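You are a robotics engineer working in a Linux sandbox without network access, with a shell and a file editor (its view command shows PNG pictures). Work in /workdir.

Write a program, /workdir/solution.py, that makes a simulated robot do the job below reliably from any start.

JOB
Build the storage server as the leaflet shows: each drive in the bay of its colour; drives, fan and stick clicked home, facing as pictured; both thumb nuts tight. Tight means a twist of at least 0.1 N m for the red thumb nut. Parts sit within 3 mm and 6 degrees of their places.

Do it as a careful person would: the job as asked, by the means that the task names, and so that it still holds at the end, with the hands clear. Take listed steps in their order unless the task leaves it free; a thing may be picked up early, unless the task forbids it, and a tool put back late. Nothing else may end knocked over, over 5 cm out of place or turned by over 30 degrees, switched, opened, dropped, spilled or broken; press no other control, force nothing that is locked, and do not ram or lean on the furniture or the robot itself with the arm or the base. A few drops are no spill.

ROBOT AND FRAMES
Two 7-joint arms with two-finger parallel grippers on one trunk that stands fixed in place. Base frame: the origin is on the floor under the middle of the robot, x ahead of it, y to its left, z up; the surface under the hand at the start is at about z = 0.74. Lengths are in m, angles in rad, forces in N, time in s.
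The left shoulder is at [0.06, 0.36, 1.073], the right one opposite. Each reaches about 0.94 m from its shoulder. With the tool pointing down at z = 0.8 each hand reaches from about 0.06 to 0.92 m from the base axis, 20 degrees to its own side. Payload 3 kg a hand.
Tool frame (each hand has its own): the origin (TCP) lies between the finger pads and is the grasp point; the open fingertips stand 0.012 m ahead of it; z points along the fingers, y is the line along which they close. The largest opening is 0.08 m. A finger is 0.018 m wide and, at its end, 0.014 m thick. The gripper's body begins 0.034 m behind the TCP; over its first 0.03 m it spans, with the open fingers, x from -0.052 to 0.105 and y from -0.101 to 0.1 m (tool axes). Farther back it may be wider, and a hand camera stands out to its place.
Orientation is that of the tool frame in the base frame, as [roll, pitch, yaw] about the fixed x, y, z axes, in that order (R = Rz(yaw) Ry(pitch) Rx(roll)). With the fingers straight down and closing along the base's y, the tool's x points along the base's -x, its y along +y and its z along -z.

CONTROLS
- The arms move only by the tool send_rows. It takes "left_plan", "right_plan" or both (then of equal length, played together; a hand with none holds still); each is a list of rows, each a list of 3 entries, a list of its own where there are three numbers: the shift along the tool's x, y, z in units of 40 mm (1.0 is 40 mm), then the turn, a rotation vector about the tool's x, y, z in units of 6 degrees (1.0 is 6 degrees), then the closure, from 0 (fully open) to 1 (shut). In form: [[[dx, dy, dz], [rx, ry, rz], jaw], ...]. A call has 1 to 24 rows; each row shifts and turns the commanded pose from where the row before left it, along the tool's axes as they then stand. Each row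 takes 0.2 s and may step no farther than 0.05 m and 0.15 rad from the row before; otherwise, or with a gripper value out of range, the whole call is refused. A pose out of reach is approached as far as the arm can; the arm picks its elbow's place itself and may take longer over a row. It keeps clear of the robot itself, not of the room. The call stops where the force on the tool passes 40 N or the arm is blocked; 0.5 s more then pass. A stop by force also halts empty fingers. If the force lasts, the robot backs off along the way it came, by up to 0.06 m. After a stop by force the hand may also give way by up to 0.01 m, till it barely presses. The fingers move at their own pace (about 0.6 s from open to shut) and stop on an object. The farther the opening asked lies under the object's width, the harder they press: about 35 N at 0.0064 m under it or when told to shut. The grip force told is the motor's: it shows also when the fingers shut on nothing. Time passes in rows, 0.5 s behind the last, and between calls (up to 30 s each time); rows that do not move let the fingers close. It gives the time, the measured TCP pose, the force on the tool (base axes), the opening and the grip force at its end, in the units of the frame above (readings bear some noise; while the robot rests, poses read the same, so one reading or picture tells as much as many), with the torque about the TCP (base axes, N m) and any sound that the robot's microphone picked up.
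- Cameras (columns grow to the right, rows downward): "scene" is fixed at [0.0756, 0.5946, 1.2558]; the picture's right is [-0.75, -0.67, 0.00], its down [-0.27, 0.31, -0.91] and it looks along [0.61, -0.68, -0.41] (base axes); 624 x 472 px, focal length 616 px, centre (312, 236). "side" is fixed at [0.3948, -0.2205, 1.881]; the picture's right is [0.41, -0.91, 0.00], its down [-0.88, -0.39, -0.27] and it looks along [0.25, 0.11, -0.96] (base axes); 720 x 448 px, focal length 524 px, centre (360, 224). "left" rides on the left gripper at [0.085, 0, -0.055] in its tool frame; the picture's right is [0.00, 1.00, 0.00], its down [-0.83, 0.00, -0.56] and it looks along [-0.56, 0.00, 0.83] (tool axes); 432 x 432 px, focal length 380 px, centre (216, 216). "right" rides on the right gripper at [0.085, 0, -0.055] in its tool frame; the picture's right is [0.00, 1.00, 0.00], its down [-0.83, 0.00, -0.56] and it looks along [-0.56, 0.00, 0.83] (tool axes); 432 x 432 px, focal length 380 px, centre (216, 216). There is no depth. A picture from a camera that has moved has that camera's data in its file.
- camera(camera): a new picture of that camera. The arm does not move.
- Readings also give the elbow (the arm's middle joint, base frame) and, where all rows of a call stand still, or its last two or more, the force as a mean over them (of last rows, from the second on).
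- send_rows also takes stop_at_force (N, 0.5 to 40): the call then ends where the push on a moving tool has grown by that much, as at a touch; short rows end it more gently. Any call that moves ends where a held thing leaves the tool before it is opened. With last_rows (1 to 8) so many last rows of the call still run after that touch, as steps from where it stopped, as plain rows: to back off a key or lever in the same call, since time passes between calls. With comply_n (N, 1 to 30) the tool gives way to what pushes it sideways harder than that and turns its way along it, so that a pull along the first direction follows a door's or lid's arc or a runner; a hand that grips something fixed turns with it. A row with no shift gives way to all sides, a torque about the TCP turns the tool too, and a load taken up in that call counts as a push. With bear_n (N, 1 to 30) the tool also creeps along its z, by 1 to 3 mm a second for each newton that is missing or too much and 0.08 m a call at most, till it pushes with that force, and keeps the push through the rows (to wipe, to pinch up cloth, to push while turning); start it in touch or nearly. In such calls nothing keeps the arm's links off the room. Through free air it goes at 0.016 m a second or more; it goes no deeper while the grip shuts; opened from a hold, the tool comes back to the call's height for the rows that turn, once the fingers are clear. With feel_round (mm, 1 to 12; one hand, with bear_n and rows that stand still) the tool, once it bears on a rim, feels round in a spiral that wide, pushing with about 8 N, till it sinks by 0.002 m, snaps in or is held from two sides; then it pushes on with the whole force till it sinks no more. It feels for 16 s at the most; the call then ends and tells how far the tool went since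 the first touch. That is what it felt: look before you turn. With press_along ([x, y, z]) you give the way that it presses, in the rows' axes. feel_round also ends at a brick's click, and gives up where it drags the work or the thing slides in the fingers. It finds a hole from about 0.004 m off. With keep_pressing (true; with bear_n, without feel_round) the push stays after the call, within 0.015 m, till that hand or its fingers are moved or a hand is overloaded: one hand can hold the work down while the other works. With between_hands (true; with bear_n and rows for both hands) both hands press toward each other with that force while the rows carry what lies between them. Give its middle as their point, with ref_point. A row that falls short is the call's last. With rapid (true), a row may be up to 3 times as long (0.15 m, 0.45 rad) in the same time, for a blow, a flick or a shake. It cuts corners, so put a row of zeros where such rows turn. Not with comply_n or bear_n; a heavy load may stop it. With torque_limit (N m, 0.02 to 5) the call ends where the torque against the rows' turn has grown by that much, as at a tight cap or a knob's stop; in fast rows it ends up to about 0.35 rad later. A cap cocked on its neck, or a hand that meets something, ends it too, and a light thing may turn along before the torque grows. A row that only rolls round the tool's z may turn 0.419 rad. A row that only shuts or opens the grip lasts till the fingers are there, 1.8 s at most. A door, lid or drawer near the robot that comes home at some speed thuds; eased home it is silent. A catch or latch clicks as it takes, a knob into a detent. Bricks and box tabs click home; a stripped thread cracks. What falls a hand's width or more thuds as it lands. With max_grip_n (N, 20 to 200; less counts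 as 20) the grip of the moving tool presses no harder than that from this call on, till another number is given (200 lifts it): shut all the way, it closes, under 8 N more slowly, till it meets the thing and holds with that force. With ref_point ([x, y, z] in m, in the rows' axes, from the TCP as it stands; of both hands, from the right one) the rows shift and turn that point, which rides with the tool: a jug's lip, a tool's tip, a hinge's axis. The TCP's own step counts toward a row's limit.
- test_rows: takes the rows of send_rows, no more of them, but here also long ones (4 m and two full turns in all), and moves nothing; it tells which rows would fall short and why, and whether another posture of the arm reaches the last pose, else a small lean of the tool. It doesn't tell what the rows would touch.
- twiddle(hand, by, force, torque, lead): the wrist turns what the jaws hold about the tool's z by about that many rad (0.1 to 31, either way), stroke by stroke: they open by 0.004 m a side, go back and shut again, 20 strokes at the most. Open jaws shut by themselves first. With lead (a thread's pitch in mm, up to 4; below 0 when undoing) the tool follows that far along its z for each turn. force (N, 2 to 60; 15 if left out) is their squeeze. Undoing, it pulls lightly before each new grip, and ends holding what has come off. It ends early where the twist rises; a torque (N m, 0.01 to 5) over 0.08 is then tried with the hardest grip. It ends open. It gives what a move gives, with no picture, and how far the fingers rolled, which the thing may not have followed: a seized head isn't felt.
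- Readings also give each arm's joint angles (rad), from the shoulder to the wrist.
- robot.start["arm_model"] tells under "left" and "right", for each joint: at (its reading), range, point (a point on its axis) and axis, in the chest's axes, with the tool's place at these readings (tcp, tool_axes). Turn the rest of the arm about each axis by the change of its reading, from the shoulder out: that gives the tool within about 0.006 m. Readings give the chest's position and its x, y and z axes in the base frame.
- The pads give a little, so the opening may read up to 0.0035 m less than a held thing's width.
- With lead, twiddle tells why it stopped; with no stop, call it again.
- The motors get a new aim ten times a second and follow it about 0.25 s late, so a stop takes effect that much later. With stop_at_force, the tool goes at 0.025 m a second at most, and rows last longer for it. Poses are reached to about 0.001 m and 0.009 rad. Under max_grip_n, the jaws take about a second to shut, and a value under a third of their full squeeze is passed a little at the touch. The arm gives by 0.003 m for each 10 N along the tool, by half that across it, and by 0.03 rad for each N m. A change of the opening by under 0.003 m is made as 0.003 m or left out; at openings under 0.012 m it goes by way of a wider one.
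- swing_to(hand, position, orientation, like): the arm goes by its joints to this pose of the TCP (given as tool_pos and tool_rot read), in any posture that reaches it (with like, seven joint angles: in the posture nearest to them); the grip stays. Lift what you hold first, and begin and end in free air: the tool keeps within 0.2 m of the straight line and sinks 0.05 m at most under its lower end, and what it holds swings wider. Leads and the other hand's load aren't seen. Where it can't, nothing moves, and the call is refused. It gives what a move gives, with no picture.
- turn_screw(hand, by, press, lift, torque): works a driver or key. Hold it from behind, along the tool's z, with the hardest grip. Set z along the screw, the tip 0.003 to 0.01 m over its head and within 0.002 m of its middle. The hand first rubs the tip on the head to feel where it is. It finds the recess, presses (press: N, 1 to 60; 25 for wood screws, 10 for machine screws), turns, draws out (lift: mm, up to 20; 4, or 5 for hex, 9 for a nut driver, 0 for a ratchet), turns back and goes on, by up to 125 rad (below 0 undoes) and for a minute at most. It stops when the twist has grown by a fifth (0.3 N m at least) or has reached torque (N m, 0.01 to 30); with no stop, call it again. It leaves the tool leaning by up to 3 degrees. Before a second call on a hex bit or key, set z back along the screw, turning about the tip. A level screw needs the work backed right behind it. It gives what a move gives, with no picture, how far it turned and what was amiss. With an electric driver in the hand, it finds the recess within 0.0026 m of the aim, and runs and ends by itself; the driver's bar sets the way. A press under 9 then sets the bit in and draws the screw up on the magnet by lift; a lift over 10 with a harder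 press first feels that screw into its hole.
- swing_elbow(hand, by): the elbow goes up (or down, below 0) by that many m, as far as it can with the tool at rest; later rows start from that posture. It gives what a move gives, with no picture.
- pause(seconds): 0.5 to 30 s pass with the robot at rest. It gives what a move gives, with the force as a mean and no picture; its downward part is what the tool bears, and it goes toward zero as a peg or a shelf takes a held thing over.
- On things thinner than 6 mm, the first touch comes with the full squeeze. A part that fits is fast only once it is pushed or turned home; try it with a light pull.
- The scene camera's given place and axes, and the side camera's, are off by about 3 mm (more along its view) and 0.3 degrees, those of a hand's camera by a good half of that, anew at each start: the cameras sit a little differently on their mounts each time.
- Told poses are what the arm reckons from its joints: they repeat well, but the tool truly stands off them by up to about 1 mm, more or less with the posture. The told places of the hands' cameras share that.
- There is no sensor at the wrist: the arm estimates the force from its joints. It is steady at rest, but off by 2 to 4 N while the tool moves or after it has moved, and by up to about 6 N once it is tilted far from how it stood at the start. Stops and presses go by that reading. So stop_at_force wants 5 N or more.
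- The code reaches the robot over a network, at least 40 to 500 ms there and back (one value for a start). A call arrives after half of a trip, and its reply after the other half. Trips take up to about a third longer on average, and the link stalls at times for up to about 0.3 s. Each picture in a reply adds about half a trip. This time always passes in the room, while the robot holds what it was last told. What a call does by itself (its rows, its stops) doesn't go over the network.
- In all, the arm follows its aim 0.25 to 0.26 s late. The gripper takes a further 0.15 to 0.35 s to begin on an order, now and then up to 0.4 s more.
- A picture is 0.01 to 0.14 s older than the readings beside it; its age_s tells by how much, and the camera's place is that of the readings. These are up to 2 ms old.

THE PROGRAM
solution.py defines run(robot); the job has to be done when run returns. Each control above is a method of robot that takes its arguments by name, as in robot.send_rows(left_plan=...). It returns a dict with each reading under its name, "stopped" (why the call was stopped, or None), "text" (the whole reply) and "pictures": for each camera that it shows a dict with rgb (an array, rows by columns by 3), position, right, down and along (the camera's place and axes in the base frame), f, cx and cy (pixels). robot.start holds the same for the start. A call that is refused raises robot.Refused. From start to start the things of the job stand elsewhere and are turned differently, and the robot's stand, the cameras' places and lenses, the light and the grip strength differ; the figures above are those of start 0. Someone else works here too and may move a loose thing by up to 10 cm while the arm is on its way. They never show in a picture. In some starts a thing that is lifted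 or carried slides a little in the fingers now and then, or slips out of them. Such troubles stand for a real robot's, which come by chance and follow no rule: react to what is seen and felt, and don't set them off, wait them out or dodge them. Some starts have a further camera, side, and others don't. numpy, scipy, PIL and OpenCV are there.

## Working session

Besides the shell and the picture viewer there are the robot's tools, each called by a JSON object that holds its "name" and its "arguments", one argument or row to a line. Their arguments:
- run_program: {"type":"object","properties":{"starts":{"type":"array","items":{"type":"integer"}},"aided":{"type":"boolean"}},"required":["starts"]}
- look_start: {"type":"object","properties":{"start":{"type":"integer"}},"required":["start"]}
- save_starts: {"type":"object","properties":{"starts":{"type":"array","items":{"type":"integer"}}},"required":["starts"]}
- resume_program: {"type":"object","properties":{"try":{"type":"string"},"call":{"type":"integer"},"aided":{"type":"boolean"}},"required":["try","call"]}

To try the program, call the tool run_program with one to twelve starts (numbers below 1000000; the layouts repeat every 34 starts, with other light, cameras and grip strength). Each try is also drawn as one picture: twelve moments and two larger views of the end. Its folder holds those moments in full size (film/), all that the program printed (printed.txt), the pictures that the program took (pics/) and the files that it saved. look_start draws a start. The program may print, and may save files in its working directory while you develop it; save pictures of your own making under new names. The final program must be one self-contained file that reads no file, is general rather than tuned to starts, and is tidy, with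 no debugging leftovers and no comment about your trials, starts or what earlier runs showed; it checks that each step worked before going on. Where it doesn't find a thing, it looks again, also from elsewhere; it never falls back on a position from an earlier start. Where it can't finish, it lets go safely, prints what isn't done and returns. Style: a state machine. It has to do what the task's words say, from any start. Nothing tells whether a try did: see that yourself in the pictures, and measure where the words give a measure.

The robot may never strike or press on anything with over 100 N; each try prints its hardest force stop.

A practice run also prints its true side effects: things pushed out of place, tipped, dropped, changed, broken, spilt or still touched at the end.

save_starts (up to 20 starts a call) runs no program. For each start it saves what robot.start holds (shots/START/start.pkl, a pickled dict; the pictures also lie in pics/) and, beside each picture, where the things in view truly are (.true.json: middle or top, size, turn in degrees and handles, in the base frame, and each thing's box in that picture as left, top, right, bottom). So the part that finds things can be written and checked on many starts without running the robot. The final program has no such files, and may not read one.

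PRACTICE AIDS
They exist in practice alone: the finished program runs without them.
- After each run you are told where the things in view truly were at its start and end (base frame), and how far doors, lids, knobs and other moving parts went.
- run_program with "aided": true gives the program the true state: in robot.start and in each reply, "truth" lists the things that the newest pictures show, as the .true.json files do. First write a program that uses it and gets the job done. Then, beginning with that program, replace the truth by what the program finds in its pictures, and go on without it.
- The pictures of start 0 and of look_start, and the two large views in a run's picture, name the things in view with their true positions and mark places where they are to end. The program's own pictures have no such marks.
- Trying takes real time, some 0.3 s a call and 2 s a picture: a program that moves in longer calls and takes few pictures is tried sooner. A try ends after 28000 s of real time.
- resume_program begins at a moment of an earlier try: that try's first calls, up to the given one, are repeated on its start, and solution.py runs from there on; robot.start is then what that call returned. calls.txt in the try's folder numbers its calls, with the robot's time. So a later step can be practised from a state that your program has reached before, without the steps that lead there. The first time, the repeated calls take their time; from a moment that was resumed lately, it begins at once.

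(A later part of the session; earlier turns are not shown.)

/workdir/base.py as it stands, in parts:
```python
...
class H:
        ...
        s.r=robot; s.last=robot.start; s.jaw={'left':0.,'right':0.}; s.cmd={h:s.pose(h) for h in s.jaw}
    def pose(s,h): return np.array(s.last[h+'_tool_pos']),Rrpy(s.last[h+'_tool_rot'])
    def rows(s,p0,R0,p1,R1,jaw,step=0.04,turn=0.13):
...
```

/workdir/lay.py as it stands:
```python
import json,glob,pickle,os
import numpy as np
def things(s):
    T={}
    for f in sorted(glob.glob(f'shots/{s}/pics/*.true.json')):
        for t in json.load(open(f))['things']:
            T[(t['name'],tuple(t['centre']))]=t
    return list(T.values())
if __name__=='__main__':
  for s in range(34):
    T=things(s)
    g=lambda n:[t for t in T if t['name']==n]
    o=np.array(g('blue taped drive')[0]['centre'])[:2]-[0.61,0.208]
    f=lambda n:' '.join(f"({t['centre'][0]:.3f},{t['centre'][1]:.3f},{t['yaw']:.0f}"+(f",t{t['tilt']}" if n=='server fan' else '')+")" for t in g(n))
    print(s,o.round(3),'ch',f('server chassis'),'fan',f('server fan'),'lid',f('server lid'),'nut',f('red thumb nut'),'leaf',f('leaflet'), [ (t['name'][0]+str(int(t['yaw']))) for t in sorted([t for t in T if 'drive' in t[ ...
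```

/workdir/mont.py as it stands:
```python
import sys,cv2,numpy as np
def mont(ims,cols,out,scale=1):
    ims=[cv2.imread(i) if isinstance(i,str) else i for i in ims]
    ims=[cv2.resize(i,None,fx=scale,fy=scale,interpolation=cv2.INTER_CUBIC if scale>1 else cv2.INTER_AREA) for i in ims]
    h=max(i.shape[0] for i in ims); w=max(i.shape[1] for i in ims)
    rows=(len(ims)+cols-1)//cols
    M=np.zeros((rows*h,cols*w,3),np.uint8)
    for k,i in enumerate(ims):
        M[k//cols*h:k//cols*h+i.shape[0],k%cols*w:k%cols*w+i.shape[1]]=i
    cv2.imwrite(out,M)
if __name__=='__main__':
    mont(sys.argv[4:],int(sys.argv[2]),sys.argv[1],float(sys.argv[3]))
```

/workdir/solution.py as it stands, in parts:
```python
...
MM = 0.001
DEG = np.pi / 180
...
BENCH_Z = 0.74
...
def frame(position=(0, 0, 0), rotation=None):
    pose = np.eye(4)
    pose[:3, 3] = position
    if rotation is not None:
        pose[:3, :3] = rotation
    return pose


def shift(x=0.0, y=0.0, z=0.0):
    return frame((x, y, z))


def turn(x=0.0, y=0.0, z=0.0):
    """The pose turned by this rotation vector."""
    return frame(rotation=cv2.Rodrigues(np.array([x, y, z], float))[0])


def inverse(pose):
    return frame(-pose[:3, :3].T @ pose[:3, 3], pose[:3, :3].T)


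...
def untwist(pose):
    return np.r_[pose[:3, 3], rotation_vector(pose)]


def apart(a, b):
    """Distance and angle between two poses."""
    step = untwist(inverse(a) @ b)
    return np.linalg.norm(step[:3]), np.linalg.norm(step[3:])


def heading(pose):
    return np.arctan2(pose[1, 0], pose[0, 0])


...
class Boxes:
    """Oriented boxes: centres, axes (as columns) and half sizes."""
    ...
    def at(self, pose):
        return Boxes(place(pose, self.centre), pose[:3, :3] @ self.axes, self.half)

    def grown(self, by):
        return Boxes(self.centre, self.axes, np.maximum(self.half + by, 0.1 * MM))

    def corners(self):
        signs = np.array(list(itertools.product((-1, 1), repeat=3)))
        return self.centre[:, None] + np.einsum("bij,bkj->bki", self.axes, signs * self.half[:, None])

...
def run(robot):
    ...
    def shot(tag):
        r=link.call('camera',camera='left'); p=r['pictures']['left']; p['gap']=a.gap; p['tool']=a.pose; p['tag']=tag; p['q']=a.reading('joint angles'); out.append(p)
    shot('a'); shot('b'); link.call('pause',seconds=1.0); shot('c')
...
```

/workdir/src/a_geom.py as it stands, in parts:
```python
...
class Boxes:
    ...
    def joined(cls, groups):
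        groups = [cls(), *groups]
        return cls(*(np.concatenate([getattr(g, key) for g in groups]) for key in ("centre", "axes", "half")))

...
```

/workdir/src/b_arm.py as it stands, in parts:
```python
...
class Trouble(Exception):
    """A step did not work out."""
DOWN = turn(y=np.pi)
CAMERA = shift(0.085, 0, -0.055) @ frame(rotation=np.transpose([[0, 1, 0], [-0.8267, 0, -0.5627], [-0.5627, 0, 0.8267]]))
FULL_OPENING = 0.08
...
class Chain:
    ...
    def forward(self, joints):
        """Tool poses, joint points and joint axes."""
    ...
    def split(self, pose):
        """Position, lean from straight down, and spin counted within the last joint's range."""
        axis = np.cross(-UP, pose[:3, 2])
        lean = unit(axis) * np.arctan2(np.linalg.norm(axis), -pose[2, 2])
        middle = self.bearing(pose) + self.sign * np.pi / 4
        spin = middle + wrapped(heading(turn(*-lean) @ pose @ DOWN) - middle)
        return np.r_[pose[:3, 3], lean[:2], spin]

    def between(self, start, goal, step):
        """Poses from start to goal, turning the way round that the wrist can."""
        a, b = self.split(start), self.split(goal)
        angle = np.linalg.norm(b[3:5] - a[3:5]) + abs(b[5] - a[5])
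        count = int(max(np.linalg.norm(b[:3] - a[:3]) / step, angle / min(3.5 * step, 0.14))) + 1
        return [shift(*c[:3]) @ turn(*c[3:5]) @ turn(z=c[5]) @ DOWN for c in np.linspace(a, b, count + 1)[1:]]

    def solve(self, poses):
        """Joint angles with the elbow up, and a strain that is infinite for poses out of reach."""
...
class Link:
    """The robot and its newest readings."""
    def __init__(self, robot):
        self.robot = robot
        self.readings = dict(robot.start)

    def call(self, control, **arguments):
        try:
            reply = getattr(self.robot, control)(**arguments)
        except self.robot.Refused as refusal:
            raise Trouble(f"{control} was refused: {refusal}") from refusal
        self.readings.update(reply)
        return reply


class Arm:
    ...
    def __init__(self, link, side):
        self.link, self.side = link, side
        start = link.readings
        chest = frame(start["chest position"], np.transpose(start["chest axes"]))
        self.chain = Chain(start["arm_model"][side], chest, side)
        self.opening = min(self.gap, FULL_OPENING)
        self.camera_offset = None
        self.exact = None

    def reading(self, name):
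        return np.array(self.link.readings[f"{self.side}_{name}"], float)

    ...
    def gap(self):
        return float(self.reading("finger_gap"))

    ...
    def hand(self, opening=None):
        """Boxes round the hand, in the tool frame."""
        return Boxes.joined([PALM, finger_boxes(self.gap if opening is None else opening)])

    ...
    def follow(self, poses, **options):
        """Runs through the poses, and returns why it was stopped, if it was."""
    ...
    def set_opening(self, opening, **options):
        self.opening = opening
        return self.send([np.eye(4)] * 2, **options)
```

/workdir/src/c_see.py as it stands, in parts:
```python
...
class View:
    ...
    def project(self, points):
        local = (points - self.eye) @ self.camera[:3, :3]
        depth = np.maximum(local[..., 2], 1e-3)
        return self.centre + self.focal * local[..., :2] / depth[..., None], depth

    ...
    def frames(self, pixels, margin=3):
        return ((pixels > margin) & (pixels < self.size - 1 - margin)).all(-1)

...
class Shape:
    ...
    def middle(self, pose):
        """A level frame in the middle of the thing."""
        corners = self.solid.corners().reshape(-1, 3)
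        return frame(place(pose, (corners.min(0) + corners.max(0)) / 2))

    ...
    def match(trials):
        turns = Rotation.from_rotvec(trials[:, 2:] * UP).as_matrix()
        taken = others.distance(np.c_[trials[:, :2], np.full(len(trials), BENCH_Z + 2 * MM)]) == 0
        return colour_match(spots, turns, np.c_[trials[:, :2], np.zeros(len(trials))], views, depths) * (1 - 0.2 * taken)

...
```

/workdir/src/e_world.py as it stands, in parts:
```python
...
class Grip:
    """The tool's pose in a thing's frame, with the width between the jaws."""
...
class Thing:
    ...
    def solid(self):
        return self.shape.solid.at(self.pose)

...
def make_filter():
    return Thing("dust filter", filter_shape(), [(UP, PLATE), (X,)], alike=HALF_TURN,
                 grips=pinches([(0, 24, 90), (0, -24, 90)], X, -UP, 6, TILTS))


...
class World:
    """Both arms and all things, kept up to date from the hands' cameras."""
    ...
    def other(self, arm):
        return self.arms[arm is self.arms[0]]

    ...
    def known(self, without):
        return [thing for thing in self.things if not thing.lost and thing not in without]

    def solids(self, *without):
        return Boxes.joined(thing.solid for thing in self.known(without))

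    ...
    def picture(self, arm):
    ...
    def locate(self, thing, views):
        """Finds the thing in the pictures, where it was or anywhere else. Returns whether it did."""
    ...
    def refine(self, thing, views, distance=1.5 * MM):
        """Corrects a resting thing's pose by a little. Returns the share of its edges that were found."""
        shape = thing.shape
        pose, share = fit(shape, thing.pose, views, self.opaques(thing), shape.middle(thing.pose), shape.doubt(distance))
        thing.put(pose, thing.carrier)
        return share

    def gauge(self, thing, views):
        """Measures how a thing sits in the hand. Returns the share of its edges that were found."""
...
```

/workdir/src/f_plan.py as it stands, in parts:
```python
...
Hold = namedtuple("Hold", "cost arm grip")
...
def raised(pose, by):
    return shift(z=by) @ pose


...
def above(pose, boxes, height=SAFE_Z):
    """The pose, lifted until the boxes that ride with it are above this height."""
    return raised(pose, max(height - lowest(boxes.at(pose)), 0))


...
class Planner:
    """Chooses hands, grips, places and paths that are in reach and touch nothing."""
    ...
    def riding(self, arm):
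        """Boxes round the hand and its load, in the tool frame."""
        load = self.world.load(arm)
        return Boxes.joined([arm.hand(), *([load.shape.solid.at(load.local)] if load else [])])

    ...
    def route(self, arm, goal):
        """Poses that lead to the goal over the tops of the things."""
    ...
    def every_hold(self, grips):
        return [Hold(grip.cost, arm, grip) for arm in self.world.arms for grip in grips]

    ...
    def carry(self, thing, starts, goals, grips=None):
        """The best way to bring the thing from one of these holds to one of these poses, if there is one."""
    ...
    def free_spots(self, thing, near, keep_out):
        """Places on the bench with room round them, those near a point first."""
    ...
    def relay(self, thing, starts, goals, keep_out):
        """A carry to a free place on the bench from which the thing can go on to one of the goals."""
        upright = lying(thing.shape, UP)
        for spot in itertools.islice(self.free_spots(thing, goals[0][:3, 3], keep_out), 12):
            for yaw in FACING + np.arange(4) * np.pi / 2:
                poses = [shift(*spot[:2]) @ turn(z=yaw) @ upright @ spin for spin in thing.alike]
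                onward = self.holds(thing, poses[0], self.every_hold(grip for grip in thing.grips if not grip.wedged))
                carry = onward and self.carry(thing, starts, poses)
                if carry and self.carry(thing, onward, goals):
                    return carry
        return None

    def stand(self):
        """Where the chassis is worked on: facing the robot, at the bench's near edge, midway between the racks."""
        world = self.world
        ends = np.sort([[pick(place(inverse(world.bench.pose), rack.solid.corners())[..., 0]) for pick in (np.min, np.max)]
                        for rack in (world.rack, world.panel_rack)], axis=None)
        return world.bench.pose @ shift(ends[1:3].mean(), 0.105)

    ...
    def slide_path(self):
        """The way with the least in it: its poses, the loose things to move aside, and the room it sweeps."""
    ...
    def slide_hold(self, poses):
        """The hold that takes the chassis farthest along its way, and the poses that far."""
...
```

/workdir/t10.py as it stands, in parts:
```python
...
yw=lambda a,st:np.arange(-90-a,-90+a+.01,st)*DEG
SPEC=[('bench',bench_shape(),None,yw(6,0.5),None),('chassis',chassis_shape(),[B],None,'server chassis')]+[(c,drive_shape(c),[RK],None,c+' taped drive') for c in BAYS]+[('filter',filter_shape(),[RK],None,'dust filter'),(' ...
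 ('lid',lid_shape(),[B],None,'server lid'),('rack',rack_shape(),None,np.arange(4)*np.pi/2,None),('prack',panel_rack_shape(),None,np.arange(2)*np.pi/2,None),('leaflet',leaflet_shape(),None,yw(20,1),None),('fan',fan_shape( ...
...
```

```bash
cd /workdir && cat > src/g_job.py <<'EOF'


# ---------------------------------------------------------------- the job

class State(enum.Enum):
    SURVEY, CHOOSE, SLIDE, PICK, HAND_OVER, PLACE, PRESS, SCREW, CHECK, RECOVER, FINISH, DONE = range(12)


class Step:
    """A place in the chassis, the things that may go there, and how they are made fast."""

    def __init__(self, things, position, fastening=None, any_way=False):
        self.things, self.seat, self.fastening, self.any_way = things, shift(*np.multiply(position, MM)), fastening, any_way
        self.done = False


def leaflet_steps(world):
    lid_top = POST_TOP + LID_THICKNESS
    return [*(Step([drive], (x, 0, DECK), State.PRESS) for drive, x in zip(world.drives, BAYS.values())),
            Step([world.fan], (FAN_X, 0, DECK), State.PRESS, any_way=True),
            Step([world.filter], (FILTER_X, 0, DECK)),
            *(Step(world.panels, (0, y, DECK)) for y in (GROOVE_Y, -GROOVE_Y)),
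            Step([world.lid], (0, 0, POST_TOP), any_way=True),
            *(Step(world.nuts, (x, 0, lid_top), State.SCREW, any_way=True) for x in (POST_X, -POST_X)),
            Step([world.stick], (*PORT, DECK), State.PRESS)]


def station(x, y, lean):
    """The tool's pose from which its camera looks down on the bench."""
    return shift(x, y, BENCH_Z + 0.56) @ turn(y=-lean * DEG) @ frame(rotation=[[0, -1, 0], [-1, 0, 0], [0, 0, -1]]) @ inverse(CAMERA)


STATIONS = [[station(0.57, y, 10) for y in (0.33, 0.05, -0.2, -0.48)], [station(0.78, y, 0) for y in (-0.5, -0.25, 0.0, 0.27)]]
PRESS_FORCE, NUT_TORQUE, NUT_PITCH = 28, 0.2, 0.8


def moved(before, after):
    distance, angle = apart(before, after)
    return distance > 12 * MM or angle > 12 * DEG


class Build:
    """The state machine. Each state's method does its part and returns the next state."""

    def __init__(self, robot):
        self.link = Link(robot)
        self.world = World(self.link)
        self.planner = Planner(self.world)
        self.steps = leaflet_steps(self.world)
        self.step = self.thing = self.carry = self.path = None
        self.aligned, self.clicked, self.keep_out = False, False, Boxes()
        self.troubles = 0

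    def run(self):
        state = State.SURVEY
        while state is not State.DONE:
            try:
                state = getattr(self, state.name.lower())()
            except Trouble as trouble:
                print(f"{state.name}: {trouble}")
                self.troubles += 1
                state = State.RECOVER if self.troubles < 6 else State.DONE

    # ------------------------------------------------------------ moves

    def travel(self, arm, goal):
        if sum(apart(arm.pose, goal)) > 5 * MM:
            stopped = arm.follow(self.planner.route(arm, goal))
            if stopped or moved(arm.pose, goal):
                raise Trouble(f"the {arm.side} hand did not arrive: {stopped}")

    def park(self, arm):
        self.travel(arm, shift(0.45, -0.5 * arm.chain.sign, BENCH_Z + 0.38) @ DOWN)

    def rise(self, arm):
        """Lifts the hand straight up over the things, gently at first."""
        top = above(arm.pose, self.planner.riding(arm))
        if top[2, 3] > arm.pose[2, 3] + 5 * MM:
            clear = raised(arm.pose, min(0.04, top[2, 3] - arm.pose[2, 3]))
            stopped = arm.follow(arm.chain.between(arm.pose, clear, 0.006) + arm.chain.between(clear, top, 0.02))
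            if stopped:
                raise Trouble(f"the {arm.side} hand could not rise: {stopped}")

    def descend(self, arm, goal, force=8, step=0.012):
        """Goes over the goal and down to it, stopping at a touch. Returns the height that is left."""
        over = raised(goal, arm.pose[2, 3] - goal[2, 3])
        stopped = arm.follow(arm.chain.between(arm.pose, over, 0.012) + [over] + arm.chain.between(over, goal, step), stop_at_force=force)
        self.feel_load(arm)
        return arm.pose[2, 3] - goal[2, 3] if stopped else 0.0

    def come_down(self, arm, goal, force=8):
        if self.descend(arm, goal, force) > 3 * MM:
            raise Trouble(f"the {arm.side} hand met something on its way down")

    def feel_load(self, arm):
        load = self.world.load(arm)
        if load and arm.gap < arm.width - 4 * MM:
            raise Trouble(f"the {load.name} slipped out")

    def reach_for(self, thing, arm, grip):
        """Brings the open hand down round the thing and shuts it. Returns False if the thing had moved."""
        world, planned = self.world, thing.pose
        self.park(world.other(arm))
        obstacles = world.solids(thing, world.bench, world.rack)
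        openings = [min(grip.width + spare * MM, FULL_OPENING) for spare in (20, 12)]
        arm.opening = next((opening for opening in openings if arm.hand(opening).at(planned @ grip.pose).gap(obstacles) > 4 * MM), grip.release)
        self.travel(arm, above(planned @ grip.pose, arm.hand()))
        for lift in (0.04, 0.0):
            view = world.picture(arm)
            if view.frames(view.project(thing.pose @ grip.pose[:, 3])[0] if False else view.project((thing.pose @ grip.pose)[:3, 3])[0], 30):
                if not world.locate(thing, [view]) or moved(planned, thing.pose):
                    self.rise(arm)
                    return False
            self.come_down(arm, raised(thing.pose @ grip.pose, lift), 32 if grip.wedged and not lift else 10)
        self.take(thing, arm, grip)
        return True

    def take(self, thing, arm, grip):
        arm.set_opening(0.0)
        if not -4 * MM < arm.gap - grip.width < 2.5 * MM:
            arm.set_opening(min(max(arm.gap, grip.width) + 10 * MM, FULL_OPENING))
            raise Trouble(f"the {arm.side} hand missed the {thing.name}")
        arm.width = grip.width
        thing.carrier, thing.local = arm, inverse(grip.pose)

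    def let_go(self, arm, carrier=None):
        thing = self.world.load(arm)
        thing.put(thing.pose, carrier)
        arm.set_opening(Grip(None, arm.width).release)

    def push(self, arm, goal):
        """Presses down to the goal and beyond, firmly, and notes a click."""
        self.link.sounds = ""
        self.descend(arm, raised(goal, -10 * MM), PRESS_FORCE, MM)
        self.clicked |= "click" in self.link.sounds

    # ------------------------------------------------------------ states

    def survey(self):
        """Looks over the bench, and again from other places while something is missing."""
        world, views = self.world, []
        for stations in STATIONS:
            for pose in stations:
                arm = world.arms[int(pose[1, 3] < -0.1)]
                self.park(world.other(arm))
                arm.opening = 0.05 if arm.camera_offset is None else FULL_OPENING
                self.travel(arm, pose)
                views.append(world.picture(arm))
            missing = [thing.name for thing in world.things if thing.lost and not world.locate(thing, views)]
            if not missing:
                return State.CHOOSE
        raise Trouble(f"not found: {', '.join(missing)}")

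    def choose(self):
        """Decides what is to be moved next, where to, and by which hand."""
        world, planner = self.world, self.planner
        held = world.load(world.arms[0]) or world.load(world.arms[1])
        if not held:
            if any(thing.lost for thing in world.things):
                return State.SURVEY
            distance, angle = apart(world.chassis.pose, planner.stand())
            self.aligned |= distance < 15 * MM and angle < 5 * DEG
            if self.aligned:
                self.step, self.keep_out = next((step for step in self.steps if not step.done), None), Boxes()
                if self.step is None:
                    return State.FINISH
                seat = world.chassis.pose @ self.step.seat
                self.thing = min((thing for thing in self.step.things if thing.carrier is None), key=lambda thing: apart(thing.pose, seat)[0])
            else:
                self.path, blockers, swept = planner.slide_path()
                if not blockers:
                    return State.SLIDE
                self.step, self.thing, self.keep_out = None, blockers[0], swept.grown(0.02)
        thing = self.thing
        if held:
            starts = [Hold(0.0, thing.carrier, Grip(inverse(thing.local), thing.carrier.width))]
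        else:
            starts = planner.holds(thing, thing.pose, planner.every_hold(thing.grips))
        goals = []
        if self.step:
            goals = [world.chassis.pose @ self.step.seat @ spin for spin in thing.alike[:None if self.step.any_way else 1]]
        self.carry = goals and planner.carry(thing, starts, goals)
        if not self.carry:
            self.step, self.carry = None, planner.relay(thing, starts, goals, self.keep_out)
        if not self.carry:
            raise Trouble(f"no way to move the {thing.name}")
        return State.PICK if not held else State.HAND_OVER if self.carry.second else State.PLACE

    def slide(self):
        """Slides the chassis toward its stand, holding it by a bay."""
        chassis = self.world.chassis
        (_, arm, grip), poses = self.planner.slide_hold(self.path)
        if self.reach_for(chassis, arm, grip):
            steps = [inverse(a @ grip.pose) @ b @ grip.pose for a, b in zip(poses, poses[1:])]
            stopped = arm.follow(list(itertools.accumulate(steps, np.matmul, initial=arm.pose)))
            self.let_go(arm)
            self.rise(arm)
            self.world.locate(chassis, [self.world.picture(arm)])
            if stopped:
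                raise Trouble(f"the chassis stuck: {stopped}")
        return State.CHOOSE

    def pick(self):
        _, arm, grip = self.carry.first
        if not self.reach_for(self.thing, arm, grip):
            return State.CHOOSE
        self.rise(arm)
        self.feel_load(arm)
        return State.HAND_OVER if self.carry.second else State.PLACE

    def hand_over(self):
        world, thing = self.world, self.thing
        giver, (_, taker, grip) = thing.carrier, self.carry.second
        self.travel(giver, self.carry.meeting @ inverse(thing.local))
        world.gauge(thing, [world.picture(giver)])
        taker.opening = min(grip.width + 12 * MM, FULL_OPENING)
        self.travel(taker, thing.pose @ grip.pose @ shift(z=-0.06))
        view = world.picture(taker)
        seen, _ = fit(thing.shape, thing.pose, [view], Boxes(), thing.shape.middle(thing.pose), [2 * MM] * 3 + [1 * DEG] * 3)
        if taker.follow(taker.chain.between(taker.pose, seen @ grip.pose @ shift(z=-0.04), 0.012)
                        + [seen @ grip.pose @ shift(z=z) for z in np.linspace(-0.04, 0, 5)], stop_at_force=8):
            raise Trouble("the hands met at the handover")
        self.take(thing, taker, grip)
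        giver.set_opening(Grip(None, giver.width).release)
        giver.follow([giver.pose @ shift(z=-back) for back in np.r_[np.arange(0.003, 0.025, 0.003), 0.04, 0.06, 0.08]])
        self.feel_load(taker)
        return State.PLACE

    def place(self):
        """Carries the thing over its goal, measures both, and lowers it in."""
        world, thing, step = self.world, self.thing, self.step
        arm, chassis = thing.carrier, world.chassis
        seat = inverse(chassis.pose) @ self.carry.goal
        goal = self.carry.goal
        planned = goal @ inverse(thing.local)
        entry = self.planner.entry(thing, goal)
        self.park(world.other(arm))
        self.travel(arm, above(planned, self.planner.riding(arm)))
        for near in (False, True):
            views = [world.picture(arm)]
            world.gauge(thing, views)
            if step and thing is not world.lid:
                world.refine(chassis, views)
                goal = chassis.pose @ seat
            tool = goal @ inverse(thing.local)
            if moved(planned, tool):
                self.rise(arm)
                return State.CHOOSE
            if not near:
                self.come_down(arm, raised(tool, entry))
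        left = self.descend(arm, raised(tool, -3 * MM), 9, 2 * MM) - 3 * MM
        if step and step.fastening is State.SCREW:
            return State.SCREW
        if step and left > entry - 9 * MM:
            raise Trouble(f"the {thing.name} did not go in")
        self.clicked = False
        if step and step.fastening is State.PRESS and thing is not world.fan:
            self.push(arm, tool)
        self.let_go(arm, chassis if step else None)
        self.rise(arm)
        if not step:
            world.locate(thing, [world.picture(arm)])
            return State.CHOOSE
        thing.put(goal, chassis)
        return State.PRESS if step.fastening is State.PRESS and not self.clicked else State.CHECK

    def press(self):
        """Presses the thing home with the shut fingertips."""
        thing = self.thing
        holds = self.planner.holds(thing, raised(thing.pose, 2 * MM), self.planner.every_hold(thing.presses))
        if not holds:
            raise Trouble(f"no way to press the {thing.name}")
        _, arm, grip = holds[0]
        self.park(self.world.other(arm))
        arm.opening = 0.0
        self.travel(arm, above(thing.pose @ grip.pose, arm.hand()))
        self.descend(arm, raised(thing.pose @ grip.pose, 6 * MM))
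        self.push(arm, thing.pose @ grip.pose)
        self.rise(arm)
        return State.CHECK

    def screw(self):
        thing, arm = self.thing, self.thing.carrier
        for _ in range(4):
            reply = self.link.call("twiddle", hand=arm.side, by=31, force=15, torque=NUT_TORQUE, lead=NUT_PITCH)
            if reply["stopped"]:
                break
        thing.put(self.world.chassis.pose @ self.step.seat, self.world.chassis)
        arm.opening = 0.03
        self.rise(arm)
        return State.CHECK

    def check(self):
        self.step.done = True
        return State.CHOOSE

    def recover(self):
        for arm in self.world.arms:
            load = self.world.load(arm)
            if load and arm.gap < arm.width - 4 * MM:
                load.put(load.pose)
                load.lost = True
            self.rise(arm)
        return State.CHOOSE

    def finish(self):
        for arm in self.world.arms:
            self.park(arm)
        return State.DONE


def run(robot):
    Build(robot).run()
EOF
python - <<'EOF'
s=open('src/g_job.py').read()
s=s.replace("view.project(thing.pose @ grip.pose[:, 3])[0] if False else ","")
open('src/g_job.py','w').write(s)
s=open('src/b_arm.py').read()
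s=s.replace('''        self.readings = dict(robot.start)
''','''        self.readings = dict(robot.start)
        self.sounds = ""
''').replace('''        self.readings.update(reply)
''','''        self.readings.update(reply)
        self.sounds += reply["text"]
''').replace('''        self.exact = None

    def reading''','''        self.exact = None
        self.width = 0.0

    def reading''')
open('src/b_arm.py','w').write(s)
s=open('src/f_plan.py').read()
s=s.replace('''self.free_spots(thing, goals[0][:3, 3], keep_out)''','''self.free_spots(thing, (goals or [thing.pose])[0][:3, 3], keep_out)''').replace("if carry and self.carry(thing, onward, goals):","if carry and (not goals or self.carry(thing, onward, goals)):")
open('src/f_plan.py','w').write(s)
EOF
cat > src/z_dev.py <<'EOF'


# ================================================================ development hooks (not part of the final program)
import pickle, time, re, traceback
np.set_printoptions(precision=1, suppress=True, linewidth=200)
_log = None
_B = None
_n = [0]
def log(*a):
    _log.write(' '.join(map(str, a)) + '\n'); _log.flush()
def _p(T):
    return f"({T[0,3]*1000:.1f},{T[1,3]*1000:.1f},{(T[2,3]-BENCH_Z)*1000:.1f} h{heading(T)/DEG:.1f} l{np.arccos(np.clip(abs(T[2,2]),0,1))/DEG:.1f})"
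def _d(A, B):
    s = untwist(inverse(A) @ B); return f"{s[:3]*1000}{s[3:]/DEG}"
_call = Link.call
def _c(self, control, **k):
    r = _call(self, control, **k); _n[0] += 1
    side = k.get('hand') or k.get('camera') or ('left' if 'left_plan' in k else 'right')
    extra = ' | '.join(l for l in r['text'].split('\n') if l.strip() and not re.match(r'(t|left_\w+|right_\w+|\w+ angles|chest \w+|truth):', l))
    if control != 'camera':
        opt = {a: b for a, b in k.items() if 'plan' not in a and a != 'hand'}
        n = len(k.get(side + '_plan', ()))
        P = np.array(r[side + '_tool_pos']) * 1000 - [0, 0, 740]
        log(f"   #{_n[0]} t{r['t']:.0f} {side[0]} {control if control!='send_rows' else n} {opt or ''} p{P} F{np.array(r[side+'_force'])} gap{r[side+'_finger_gap']*1000:.1f}", extra[:400])
    else:
        self.pic = r['pictures'][side]
    if 'truth' in r: self.truth = r['truth']
    return r
Link.call = _c
_pic = World.picture
def _picture(self, arm):
    v = _pic(self, arm); v.n = _n[0]
    pickle.dump(dict(pic=self.link.pic, camera=v.camera, blockers=(v.blockers.centre, v.blockers.axes, v.blockers.half), tool=arm.pose, side=arm.side, gap=arm.gap,
                     things=[(t.name, t.pose, t.lost) for t in self.things], truth=getattr(self.link, 'truth', None)), open(f'v{_n[0]:03d}.pkl', 'wb'))
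    log(f"   #{_n[0]} picture {arm.side}")
    return v
World.picture = _picture
_bf = best_fit
def best_fit(shape, guesses, *a):
    p, m = _bf(shape, guesses, *a); _marks.append(round(m, 2)); return p, m
_marks = []
def _wrap(name):
    f = getattr(World, name)
    def g(self, thing, views, *a, **k):
        before = thing.pose; _marks.clear(); t = time.time(); r = f(self, thing, views, *a, **k)
        log(f"      {name} {thing.name} {r if isinstance(r,bool) else round(r,2)} {_marks or ''} {_p(thing.pose)} d{_d(before, thing.pose) if apart(before,thing.pose)[0]<0.3 else ''} {time.time()-t:.1f}s")
        return r
    setattr(World, name, g)
for _name in ('locate', 'refine', 'gauge'): _wrap(_name)
def _state(s):
    f = getattr(Build, s)
    def g(self):
        log(f"{s.upper()} {self.thing.name if self.thing and s not in ('choose','survey','slide') else ''}"); t = time.time()
        if STOP and STOP(self, s): return State.DONE
        if s == 'choose':
            pickle.dump(dict(things=[(t.local, t.lost, None if t.carrier is None else getattr(t.carrier, 'side', 'chassis')) for t in self.world.things],
                             done=[x.done for x in self.steps], aligned=self.aligned, arms=[(a.camera_offset, a.opening, a.width) for a in self.world.arms],
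                             model=self.link.readings['arm_model'], thing=self.thing and self.world.things.index(self.thing)), open(f's{_n[0]:03d}.pkl', 'wb'))
        try: r = f(self)
        except Trouble as e:
            log('TROUBLE', e); raise
        if s == 'choose' and r in (State.PICK, State.PLACE, State.HAND_OVER):
            c = self.carry
            log(f"   plan {self.thing.name} {'seat' if self.step else 'relay'} {c.first.arm.side} cost{c.first.cost:.2f} tool{_p(self.thing.pose@c.first.grip.pose)} goal{_p(c.goal)}", f"via {_p(c.meeting)} tool{_p(c.goal@c.second.grip.pose)}" if c.second else '', f'{time.time()-t:.1f}s')
        return r
    setattr(Build, s, g)
for _s in State:
    if hasattr(Build, _s.name.lower()): _state(_s.name.lower())
def run(robot):
    global _log, _B
    _log = open('log.txt', 'w'); t = time.time()
    saved = pickle.loads(RESUME) if RESUME else None
    if saved and 'arm_model' not in robot.start: robot.start['arm_model'] = saved['model']
    _B = b = Build(robot)
    if saved:
        _n[0] = saved['n']; w = b.world
        for th, (local, lost, car) in zip(w.things, saved['things']):
            th.local, th.lost, th.carrier = local, lost, {None: None, 'chassis': w.chassis, 'left': w.arms[0], 'right': w.arms[1]}[car]
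        for x, d in zip(b.steps, saved['done']): x.done = d
        for a, (o, op, wd) in zip(w.arms, saved['arms']): a.camera_offset, a.opening, a.width = o, op, wd
        b.aligned = saved['aligned']; b.thing = None if saved['thing'] is None else w.things[saved['thing']]
        if saved.get('hook'): exec(saved['hook'])
        _sv = Build.survey
        def once(self):
            Build.survey = _sv; return State.CHOOSE
        Build.survey = once
    try: b.run()
    except Exception:
        log(traceback.format_exc()); print(traceback.format_exc()[-600:])
    log(f"END done={sum(x.done for x in b.steps)} real {time.time()-t:.0f}s cpu {time.process_time():.0f}s sim {b.link.readings['t']:.0f}s")
EOF
cat > mk.py <<'EOF'
"""mk.py [final] [stop=EXPR] [resume=DIR:N] [hook=FILE]"""
import sys,glob,pickle
a=dict(x.split('=',1) if '=' in x else (x,1) for x in sys.argv[1:])
src=''.join(open(f).read() for f in sorted(glob.glob('/workdir/src/[a-y]_*.py')))
if 'final' not in a:
    src+=open('/workdir/src/z_dev.py').read()
    src+=f"STOP = {'lambda b, s: '+a['stop'] if 'stop' in a else None}\n"
    r=None
    if 'resume' in a:
        d,n=a['resume'].split(':'); r=pickle.load(open(f'/workdir/runs/{d}/s{int(n):03d}.pkl','rb')); r['n']=int(n)
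        if 'hook' in a: r['hook']=open(a['hook']).read()
        r=pickle.dumps(r)
    src+=f"RESUME = {r!r}\n"
compile(src,'s','exec'); open('/workdir/solution.py','w').write(src); print(len(src.split('\n')),'lines')
EOF
cat > tplan.py <<'EOF'
"""offline planner test on true layouts"""
from dev import *
import lay
class R:
    class Refused(Exception): pass
def setup(s):
    r=R(); r.start=load(f'shots/{s}/start.pkl'); b=Build(r); w=b.world; T=lay.things(s)
    g=lambda n:[t for t in T if t['name']==n]
    o=np.array(g('blue taped drive')[0]['centre'])[:2]-[0.61,0.208]
    F=turn(z=FACING); at=lambda x,y,z=0:shift(x+o[0],y+o[1],BENCH_Z+z)@F
    w.bench.put(at(0.511,-0.1)); w.rack.put(at(0.61,0.1845)); w.panel_rack.put(at(0.61,-0.37))
    for p,y in zip(w.panels,PANEL_SLOTS): p.put(w.panel_rack.pose@shift(0,y*MM,PLATE))
    def fromtruth(th,t,rest): th.put(shift(*t['centre'][:2])@turn(z=t['yaw']*DEG)@rest)
    fromtruth(w.chassis,g('server chassis')[0],w.chassis.rests[0]); fromtruth(w.lid,g('server lid')[0],w.lid.rests[0])
    for d,c in zip(w.drives,BAYS): fromtruth(d,g(c+' taped drive')[0],d.rests[0])
    fromtruth(w.filter,g('dust filter')[0],w.filter.rests[0]); fromtruth(w.stick,g('purple boot stick')[0],w.stick.rests[0])
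    for n,t in zip(w.nuts,g('red thumb nut')): fromtruth(n,t,n.rests[0])
    t=g('server fan')[0]; fromtruth(w.fan,t,w.fan.rests[int(t['tilt']<45)]); w.fan.put(raised(w.fan.pose,t['centre'][2]-w.fan.shape.middle(w.fan.pose)[2,3]+0.0005))
    x=max([0.845+o[0]]+[th.solid.corners()[...,0].max()+0.02 for th in (w.chassis,w.fan,*w.nuts) if -0.3<th.pose[1,3]-o[1]<0.2])
    w.leaflet.put(shift(x,-0.04+o[1],BENCH_Z)@F)
    return b
def desc(h,pose):
    t=pose@h.grip.pose
    return f"{h.arm.side[0]}{np.arccos(-t[2,2])/DEG:.0f}{'v' if t[2,0]<-0.1 else ''}"
if __name__=='__main__':
  for s in map(int,sys.argv[1:]):
    b=setup(s); w=b.world; out=f'{s}: '; t0=time.time()
    try:
      for k in range(30):
        st=b.choose()
        if st is State.FINISH: break
        if st is State.SLIDE:
            h,poses=b.planner.slide_hold(b.path); out+=f'slide {desc(h,poses[0])} {len(poses)}/{len(b.path)} |'; w.chassis.put(poses[-1]); continue
        c=b.carry; th=b.thing
        out+=f"{th.name.split()[0][:4]} {desc(c.first,th.pose)}"+(f">{desc(c.second,c.goal)}" if c.second else '')+('' if b.step else f" R({c.goal[0,3]:.2f},{c.goal[1,3]:.2f})")+'|'
        th.put(c.goal,w.chassis if b.step else None)
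        if b.step: b.step.done=True
    except Trouble as e: out+=f' TROUBLE {e}'
    print(out,f'{time.time()-t0:.0f}s',flush=True)
EOF
export OMP_NUM_THREADS=1 OPENBLAS_NUM_THREADS=1; python tplan.py 0 1 2
```

```text
0: slide r0 80/80 |blue r15v|gree l15v|yell l0|red l0| TROUBLE no way to move the fan 2s
1: thum l30v R(0.63,0.32)|slide r0 70/70 |blue r15v|gree l15v|yell l0|red l0| TROUBLE no way to move the fan 2s
2: fan r0>l45v R(0.91,0.39)|thum l30 R(0.60,0.42)|slide r0 17/17 |blue l0|gree l0|yell l0|red l0|fan l45v R(0.77,-0.03)|fan l15v|dust l0|side r0|side r0|lid r0|thum r30v|thum l0| TROUBLE no way to move the boot stick 4s
```

```bash
cd /workdir && cat > t16.py <<'EOF'
from tplan import *
b=setup(int(sys.argv[1])); w=b.world; w.chassis.put(b.planner.stand())
def show(th,pose,grips):
    ob=w.solids(th)
    for g in grips:
        t=pose@g.pose
        if t[2,2]>0.1: continue
        gaps=[(round(Boxes.joined(w.arms[0].hand(g.release).at(raised(t,z)) for z in (0,.02,.045,.07,.1)).gap(o.solid)*1000,1),o.name) for o in w.known([th])]
        r=[a.chain.solve([t,raised(t,0.15)]) for a in w.arms]
        print((t[:3,3]-pose[:3,3])*1000,'z',t[:3,2],'xz %.2f'%t[2,0],min(gaps),[x[1] for x in r],r[1][0][0])
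for st,th in zip(b.steps,w.drives): th.put(w.chassis.pose@st.seat,w.chassis)
show(w.fan,w.chassis.pose@b.steps[4].seat,[g for g in w.fan.grips if not g.wedged])
for st,th in zip(b.steps[4:],[w.fan,w.filter,*w.panels,w.lid,*w.nuts]): th.put(w.chassis.pose@st.seat,w.chassis)
print('stick'); show(w.stick,w.chassis.pose@b.steps[-1].seat,[g for g in w.stick.grips if g.cost>0.6])
print('rack'); show(w.stick,w.stick.pose,[g for g in w.stick.grips if g.cost>0.6])
EOF
python t16.py 2
```

```text
[33.  0. 73.] z [-0.71 -0.   -0.71] xz -0.71 (np.float64(-2.0), 'blue drive') [array([inf, inf]), array([1.06,  inf])] [ 0.29  1.18  0.05  0.79  0.19  1.92 -2.82]
[33.  0. 73.] z [-0.71 -0.   -0.71] xz 0.71 (np.float64(-2.0), 'blue drive') [array([inf, inf]), array([1.02,  inf])] [0.29 1.18 0.05 0.79 0.19 1.92 0.32]
[33.  0. 73.] z [-0.87 -0.   -0.5 ] xz -0.87 (np.float64(-1.8), 'blue drive') [array([inf, inf]), array([inf, inf])] [ 0.23  1.54  0.35  0.35  0.06  2.58 -2.67]
[33.  0. 73.] z [-0.87 -0.   -0.5 ] xz 0.87 (np.float64(-1.8), 'blue drive') [array([inf, inf]), array([inf, inf])] [0.23 1.55 0.35 0.35 0.06 2.58 0.47]
[33.  0. 73.] z [-0.97 -0.   -0.26] xz -0.97 (np.float64(1.2), 'blue drive') [array([inf, inf]), array([inf, inf])] [0.47 2.05 2.67 0.98 2.33 3.44 2.4 ]
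[33.  0. 73.] z [-0.97 -0.   -0.26] xz 0.97 (np.float64(1.2), 'blue drive') [array([inf, inf]), array([inf, inf])] [ 0.14  2.05 -0.03  0.35  2.12  2.72  2.01]
[-33.   0.  73.] z [ 0.71  0.   -0.71] xz 0.71 (np.float64(-2.2), 'blue drive') [array([0.1 , 0.04]), array([1.1 , 0.14])] [ 1.51  0.92 -1.08  2.42 -0.43 -0.48 -1.79]
[-33.   0.  73.] z [ 0.71  0.   -0.71] xz -0.71 (np.float64(-2.2), 'blue drive') [array([0.86, 0.31]), array([1.19, 0.73])] [ 1.51  0.93 -1.09  2.42 -0.44 -0.48  1.36]
[-33.   0.  73.] z [ 0.87  0.   -0.5 ] xz 0.87 (np.float64(-1.8), 'blue drive') [array([0.17, 0.04]), array([ inf, 0.19])] [ 1.53  1.04 -0.89  2.45  0.31 -0.68 -2.26]
[-33.   0.  73.] z [ 0.87  0.   -0.5 ] xz -0.87 (np.float64(-1.8), 'blue drive') [array([1.1, inf]), array([inf, inf])] [ 1.53  1.04 -0.89  2.45  0.31 -0.68  0.88]
[-33.   0.  73.] z [ 0.97  0.   -0.26] xz 0.97 (np.float64(1.2), 'blue drive') [array([0.68, 0.05]), array([ inf, 0.33])] [ 1.73  1.45 -0.97  2.42  0.53 -0.72 -1.99]
[-33.   0.  73.] z [ 0.97  0.   -0.26] xz -0.97 (np.float64(1.2), 'blue drive') [array([1.74,  inf]), array([inf, inf])] [ 1.73  1.45 -0.97  2.42  0.53 -0.72  1.15]
[-33.   0.  73.] z [ 0.71  0.   -0.71] xz 0.71 (np.float64(-2.2), 'blue drive') [array([0.1 , 0.04]), array([1.1 , 0.14])] [ 1.51  0.92 -1.08  2.42 -0.43 -0.48 -1.79]
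[-33.   0.  73.] z [ 0.71  0.   -0.71] xz -0.71 (np.float64(-2.2), 'blue drive') [array([0.86, 0.31]), array([1.19, 0.73])] [ 1.51  0.93 -1.09  2.42 -0.44 -0.48  1.36]
[-33.   0.  73.] z [ 0.5   0.   -0.87] xz 0.50 (np.float64(-5.3), 'blue drive') [array([0.07, 0.04]), array([0.2 , 0.14])] [ 0.75  0.46 -0.43  2.23 -1.33  0.01 -1.4 ]
[-33.   0.  73.] z [ 0.5   0.   -0.87] xz -0.50 (np.float64(-5.3), 'blue drive') [array([0.16, 0.08]), array([0.55, 0.16])] [ 0.75  0.46 -0.43  2.23 -1.33  0.01  1.74]
[-33.   0.  73.] z [ 0.26  0.   -0.97] xz 0.26 (np.float64(-7.7), 'blue drive') [array([0.06, 0.04]), array([0.14, 0.09])] [ 0.53  0.41 -0.11  2.28 -0.29  0.23 -2.43]
[-33.   0.  73.] z [ 0.26  0.   -0.97] xz -0.26 (np.float64(-7.7), 'blue drive') [array([0.08, 0.05]), array([0.13, 0.08])] [ 0.53  0.41 -0.11  2.28 -0.29  0.23  0.71]
[33.  0. 73.] z [-0.71 -0.   -0.71] xz -0.71 (np.float64(-2.0), 'blue drive') [array([inf, inf]), array([1.06,  inf])] [ 0.29  1.18  0.05  0.79  0.19  1.92 -2.82]
[33.  0. 73.] z [-0.71 -0.   -0.71] xz 0.71 (np.float64(-2.0), 'blue drive') [array([inf, inf]), array([1.02,  inf])] [0.29 1.18 0.05 0.79 0.19 1.92 0.32]
[33.  0. 73.] z [-0.5  -0.   -0.87] xz -0.50 (np.float64(-5.1), 'blue drive') [array([inf, inf]), array([0.21, 0.24])] [ 0.32  0.87  0.03  1.31  0.15  1.46 -2.85]
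[33.  0. 73.] z [-0.5  -0.   -0.87] xz 0.50 (np.float64(-5.1), 'blue drive') [array([inf, inf]), array([0.15, 0.19])] [0.32 0.87 0.03 1.31 0.15 1.46 0.29]
[33.  0. 73.] z [-0.26 -0.   -0.97] xz -0.26 (np.float64(-7.5), 'blue drive') [array([inf, inf]), array([0.1, 0.1])] [ 0.35  0.69  0.02  1.63  0.09  1.07 -2.83]
[33.  0. 73.] z [-0.26 -0.   -0.97] xz 0.26 (np.float64(-7.5), 'blue drive') [array([inf, inf]), array([0.05, 0.05])] [0.35 0.69 0.02 1.63 0.09 1.07 0.31]
stick
[ 0.  0. 35.] z [ 0.67  0.   -0.74] xz 0.67 (np.float64(5.9), 'lid') [array([0.11, 0.05]), array([1.2 , 0.18])] [ 1.41  0.8  -0.77  2.52  0.09 -0.49 -2.29]
[ 0.  0. 35.] z [ 0.67  0.   -0.74] xz -0.67 (np.float64(5.9), 'lid') [array([1.11, 0.44]), array([1.21, 1.17])] [ 1.41  0.8  -0.78  2.52  0.09 -0.49  0.85]
[ 0.  0. 35.] z [-0.67 -0.   -0.74] xz -0.67 (np.float64(-42.1), 'blue drive') [array([0.95, 0.87]), array([0.12, 0.09])] [ 0.34  0.76  0.05  1.65  0.23  1.42 -2.87]
[ 0.  0. 35.] z [-0.67 -0.   -0.74] xz 0.67 (np.float64(-42.1), 'blue drive') [array([0.94, 0.87]), array([0.06, 0.05])] [0.34 0.76 0.05 1.65 0.23 1.42 0.27]
[ 0.  0. 35.] z [ 0.77  0.   -0.64] xz 0.77 (np.float64(5.7), 'lid') [array([0.15, 0.05]), array([ inf, 0.19])] [ 1.43  0.89 -0.71  2.51  0.35 -0.63 -2.41]
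[ 0.  0. 35.] z [ 0.77  0.   -0.64] xz -0.77 (np.float64(5.7), 'lid') [array([1.17, 1.05]), array([inf, inf])] [ 1.43  0.89 -0.71  2.51  0.35 -0.63  0.73]
[ 0.  0. 35.] z [-0.77 -0.   -0.64] xz -0.77 (np.float64(-52.5), 'blue drive') [array([inf, inf]), array([0.16, 0.12])] [ 0.32  0.86  0.05  1.5   0.25  1.61 -2.87]
[ 0.  0. 35.] z [-0.77 -0.   -0.64] xz 0.77 (np.float64(-52.5), 'blue drive') [array([inf, inf]), array([0.1 , 0.07])] [0.32 0.86 0.05 1.5  0.25 1.61 0.27]
rack
[ 0.  0. 35.] z [ 0.67  0.   -0.74] xz 0.67 (np.float64(11.7), 'rack') [array([ inf, 0.55]), array([inf, inf])] [ 1.03  1.38 -0.34  0.68 -0.36  0.72 -1.89]
[ 0.  0. 35.] z [ 0.67  0.   -0.74] xz -0.67 (np.float64(-21.6), 'rack') [array([ inf, 0.46]), array([inf, inf])] [ 1.01  1.42 -0.34  0.61 -0.36  0.75  1.24]
[ 0.  0. 35.] z [-0.67 -0.   -0.74] xz -0.67 (np.float64(2.4), 'bench') [array([inf, inf]), array([inf, inf])] [ 0.92  1.43 -0.89  0.75  1.94  2.24 -2.47]
[ 0.  0. 35.] z [-0.67 -0.   -0.74] xz 0.67 (np.float64(11.7), 'rack') [array([inf, inf]), array([inf, inf])] [ 0.81  1.55 -0.72  0.75  1.9   2.24  1.08]
[ 0.  0. 35.] z [ 0.77  0.   -0.64] xz 0.77 (np.float64(4.1), 'rack') [array([inf, 1.1]), array([inf, inf])] [ 1.13  1.26 -0.4   0.97 -0.47  0.56 -1.71]
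[ 0.  0. 35.] z [ 0.77  0.   -0.64] xz -0.77 (np.float64(-27.1), 'rack') [array([inf,  1.]), array([inf, inf])] [ 1.13  1.26 -0.4   0.97 -0.47  0.56  1.44]
[ 0.  0. 35.] z [-0.77 -0.   -0.64] xz -0.77 (np.float64(-12.9), 'bench') [array([inf, inf]), array([inf, inf])] [ 0.84  1.65 -1.48  0.85 -3.18  2.17 -2.77]
[ 0.  0. 35.] z [-0.77 -0.   -0.64] xz 0.77 (np.float64(12.0), 'rack') [array([inf, inf]), array([inf, inf])] [ 0.14  2.05 -1.02  0.35 -2.38  1.44 -3.03]
```

```bash
cd /workdir && cat > t17.py <<'EOF'
from tplan import *
b=setup(2); w=b.world; c=w.arms[0].chain
print(c.low,c.high,c.rest); print(c.points.round(3).tolist()); print(c.axes.round(2).tolist())
for tilt in (20,30,36,42,50,60):
    t=shift(0.71,0.305,0.779)@turn(y=-tilt*DEG)@turn(z=np.pi)@DOWN
    q,s=c.solve([t]); print(tilt,q[0],s,np.array(apart(c.forward(q)[0][0],t))*1000)
EOF
python t17.py
```

```text
[-2.78 -1.65 -2.78  0.75 -2.78 -0.5  -3.57] [2.78 1.65 2.78 2.96 2.78 3.04 2.  ] [ 0.11 -0.05  0.13  2.34  0.01  0.86  0.23]
[[0.06, 0.36, 1.073], [0.06, 0.36, 1.073], [0.044, 0.362, 1.389], [0.124, 0.343, 1.393], [0.459, 0.265, 1.204], [0.459, 0.265, 1.204], [0.545, 0.246, 1.096]]
[[0.0, 0.0, -1.0], [0.11, 0.99, 0.0], [0.05, -0.01, -1.0], [0.23, 0.97, 0.01], [-0.74, 0.17, 0.65], [0.22, 0.97, 0.0], [0.0, -0.0, 1.0]]
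20 [ 0.13  0.7  -0.05  2.02 -0.05  0.07 -3.  ] [0.25] [0. 0.]
30 [ 0.19  0.74 -0.11  2.08 -0.04 -0.2  -2.97] [0.45] [0. 0.]
36 [ 0.23  0.77 -0.14  2.11 -0.02 -0.36 -2.96] [0.72] [0. 0.]
42 [ 0.28  0.82 -0.2   2.12 -0.02 -0.51 -2.92] [inf] [0.02 0.1 ]
50 [ 0.41  0.9  -0.34  2.13 -0.04 -0.71 -2.78] [inf] [5.07 1.59]
60 [ 0.57  1.02 -0.49  2.16  0.04 -0.9  -2.66] [inf] [23.06 59.74]
```

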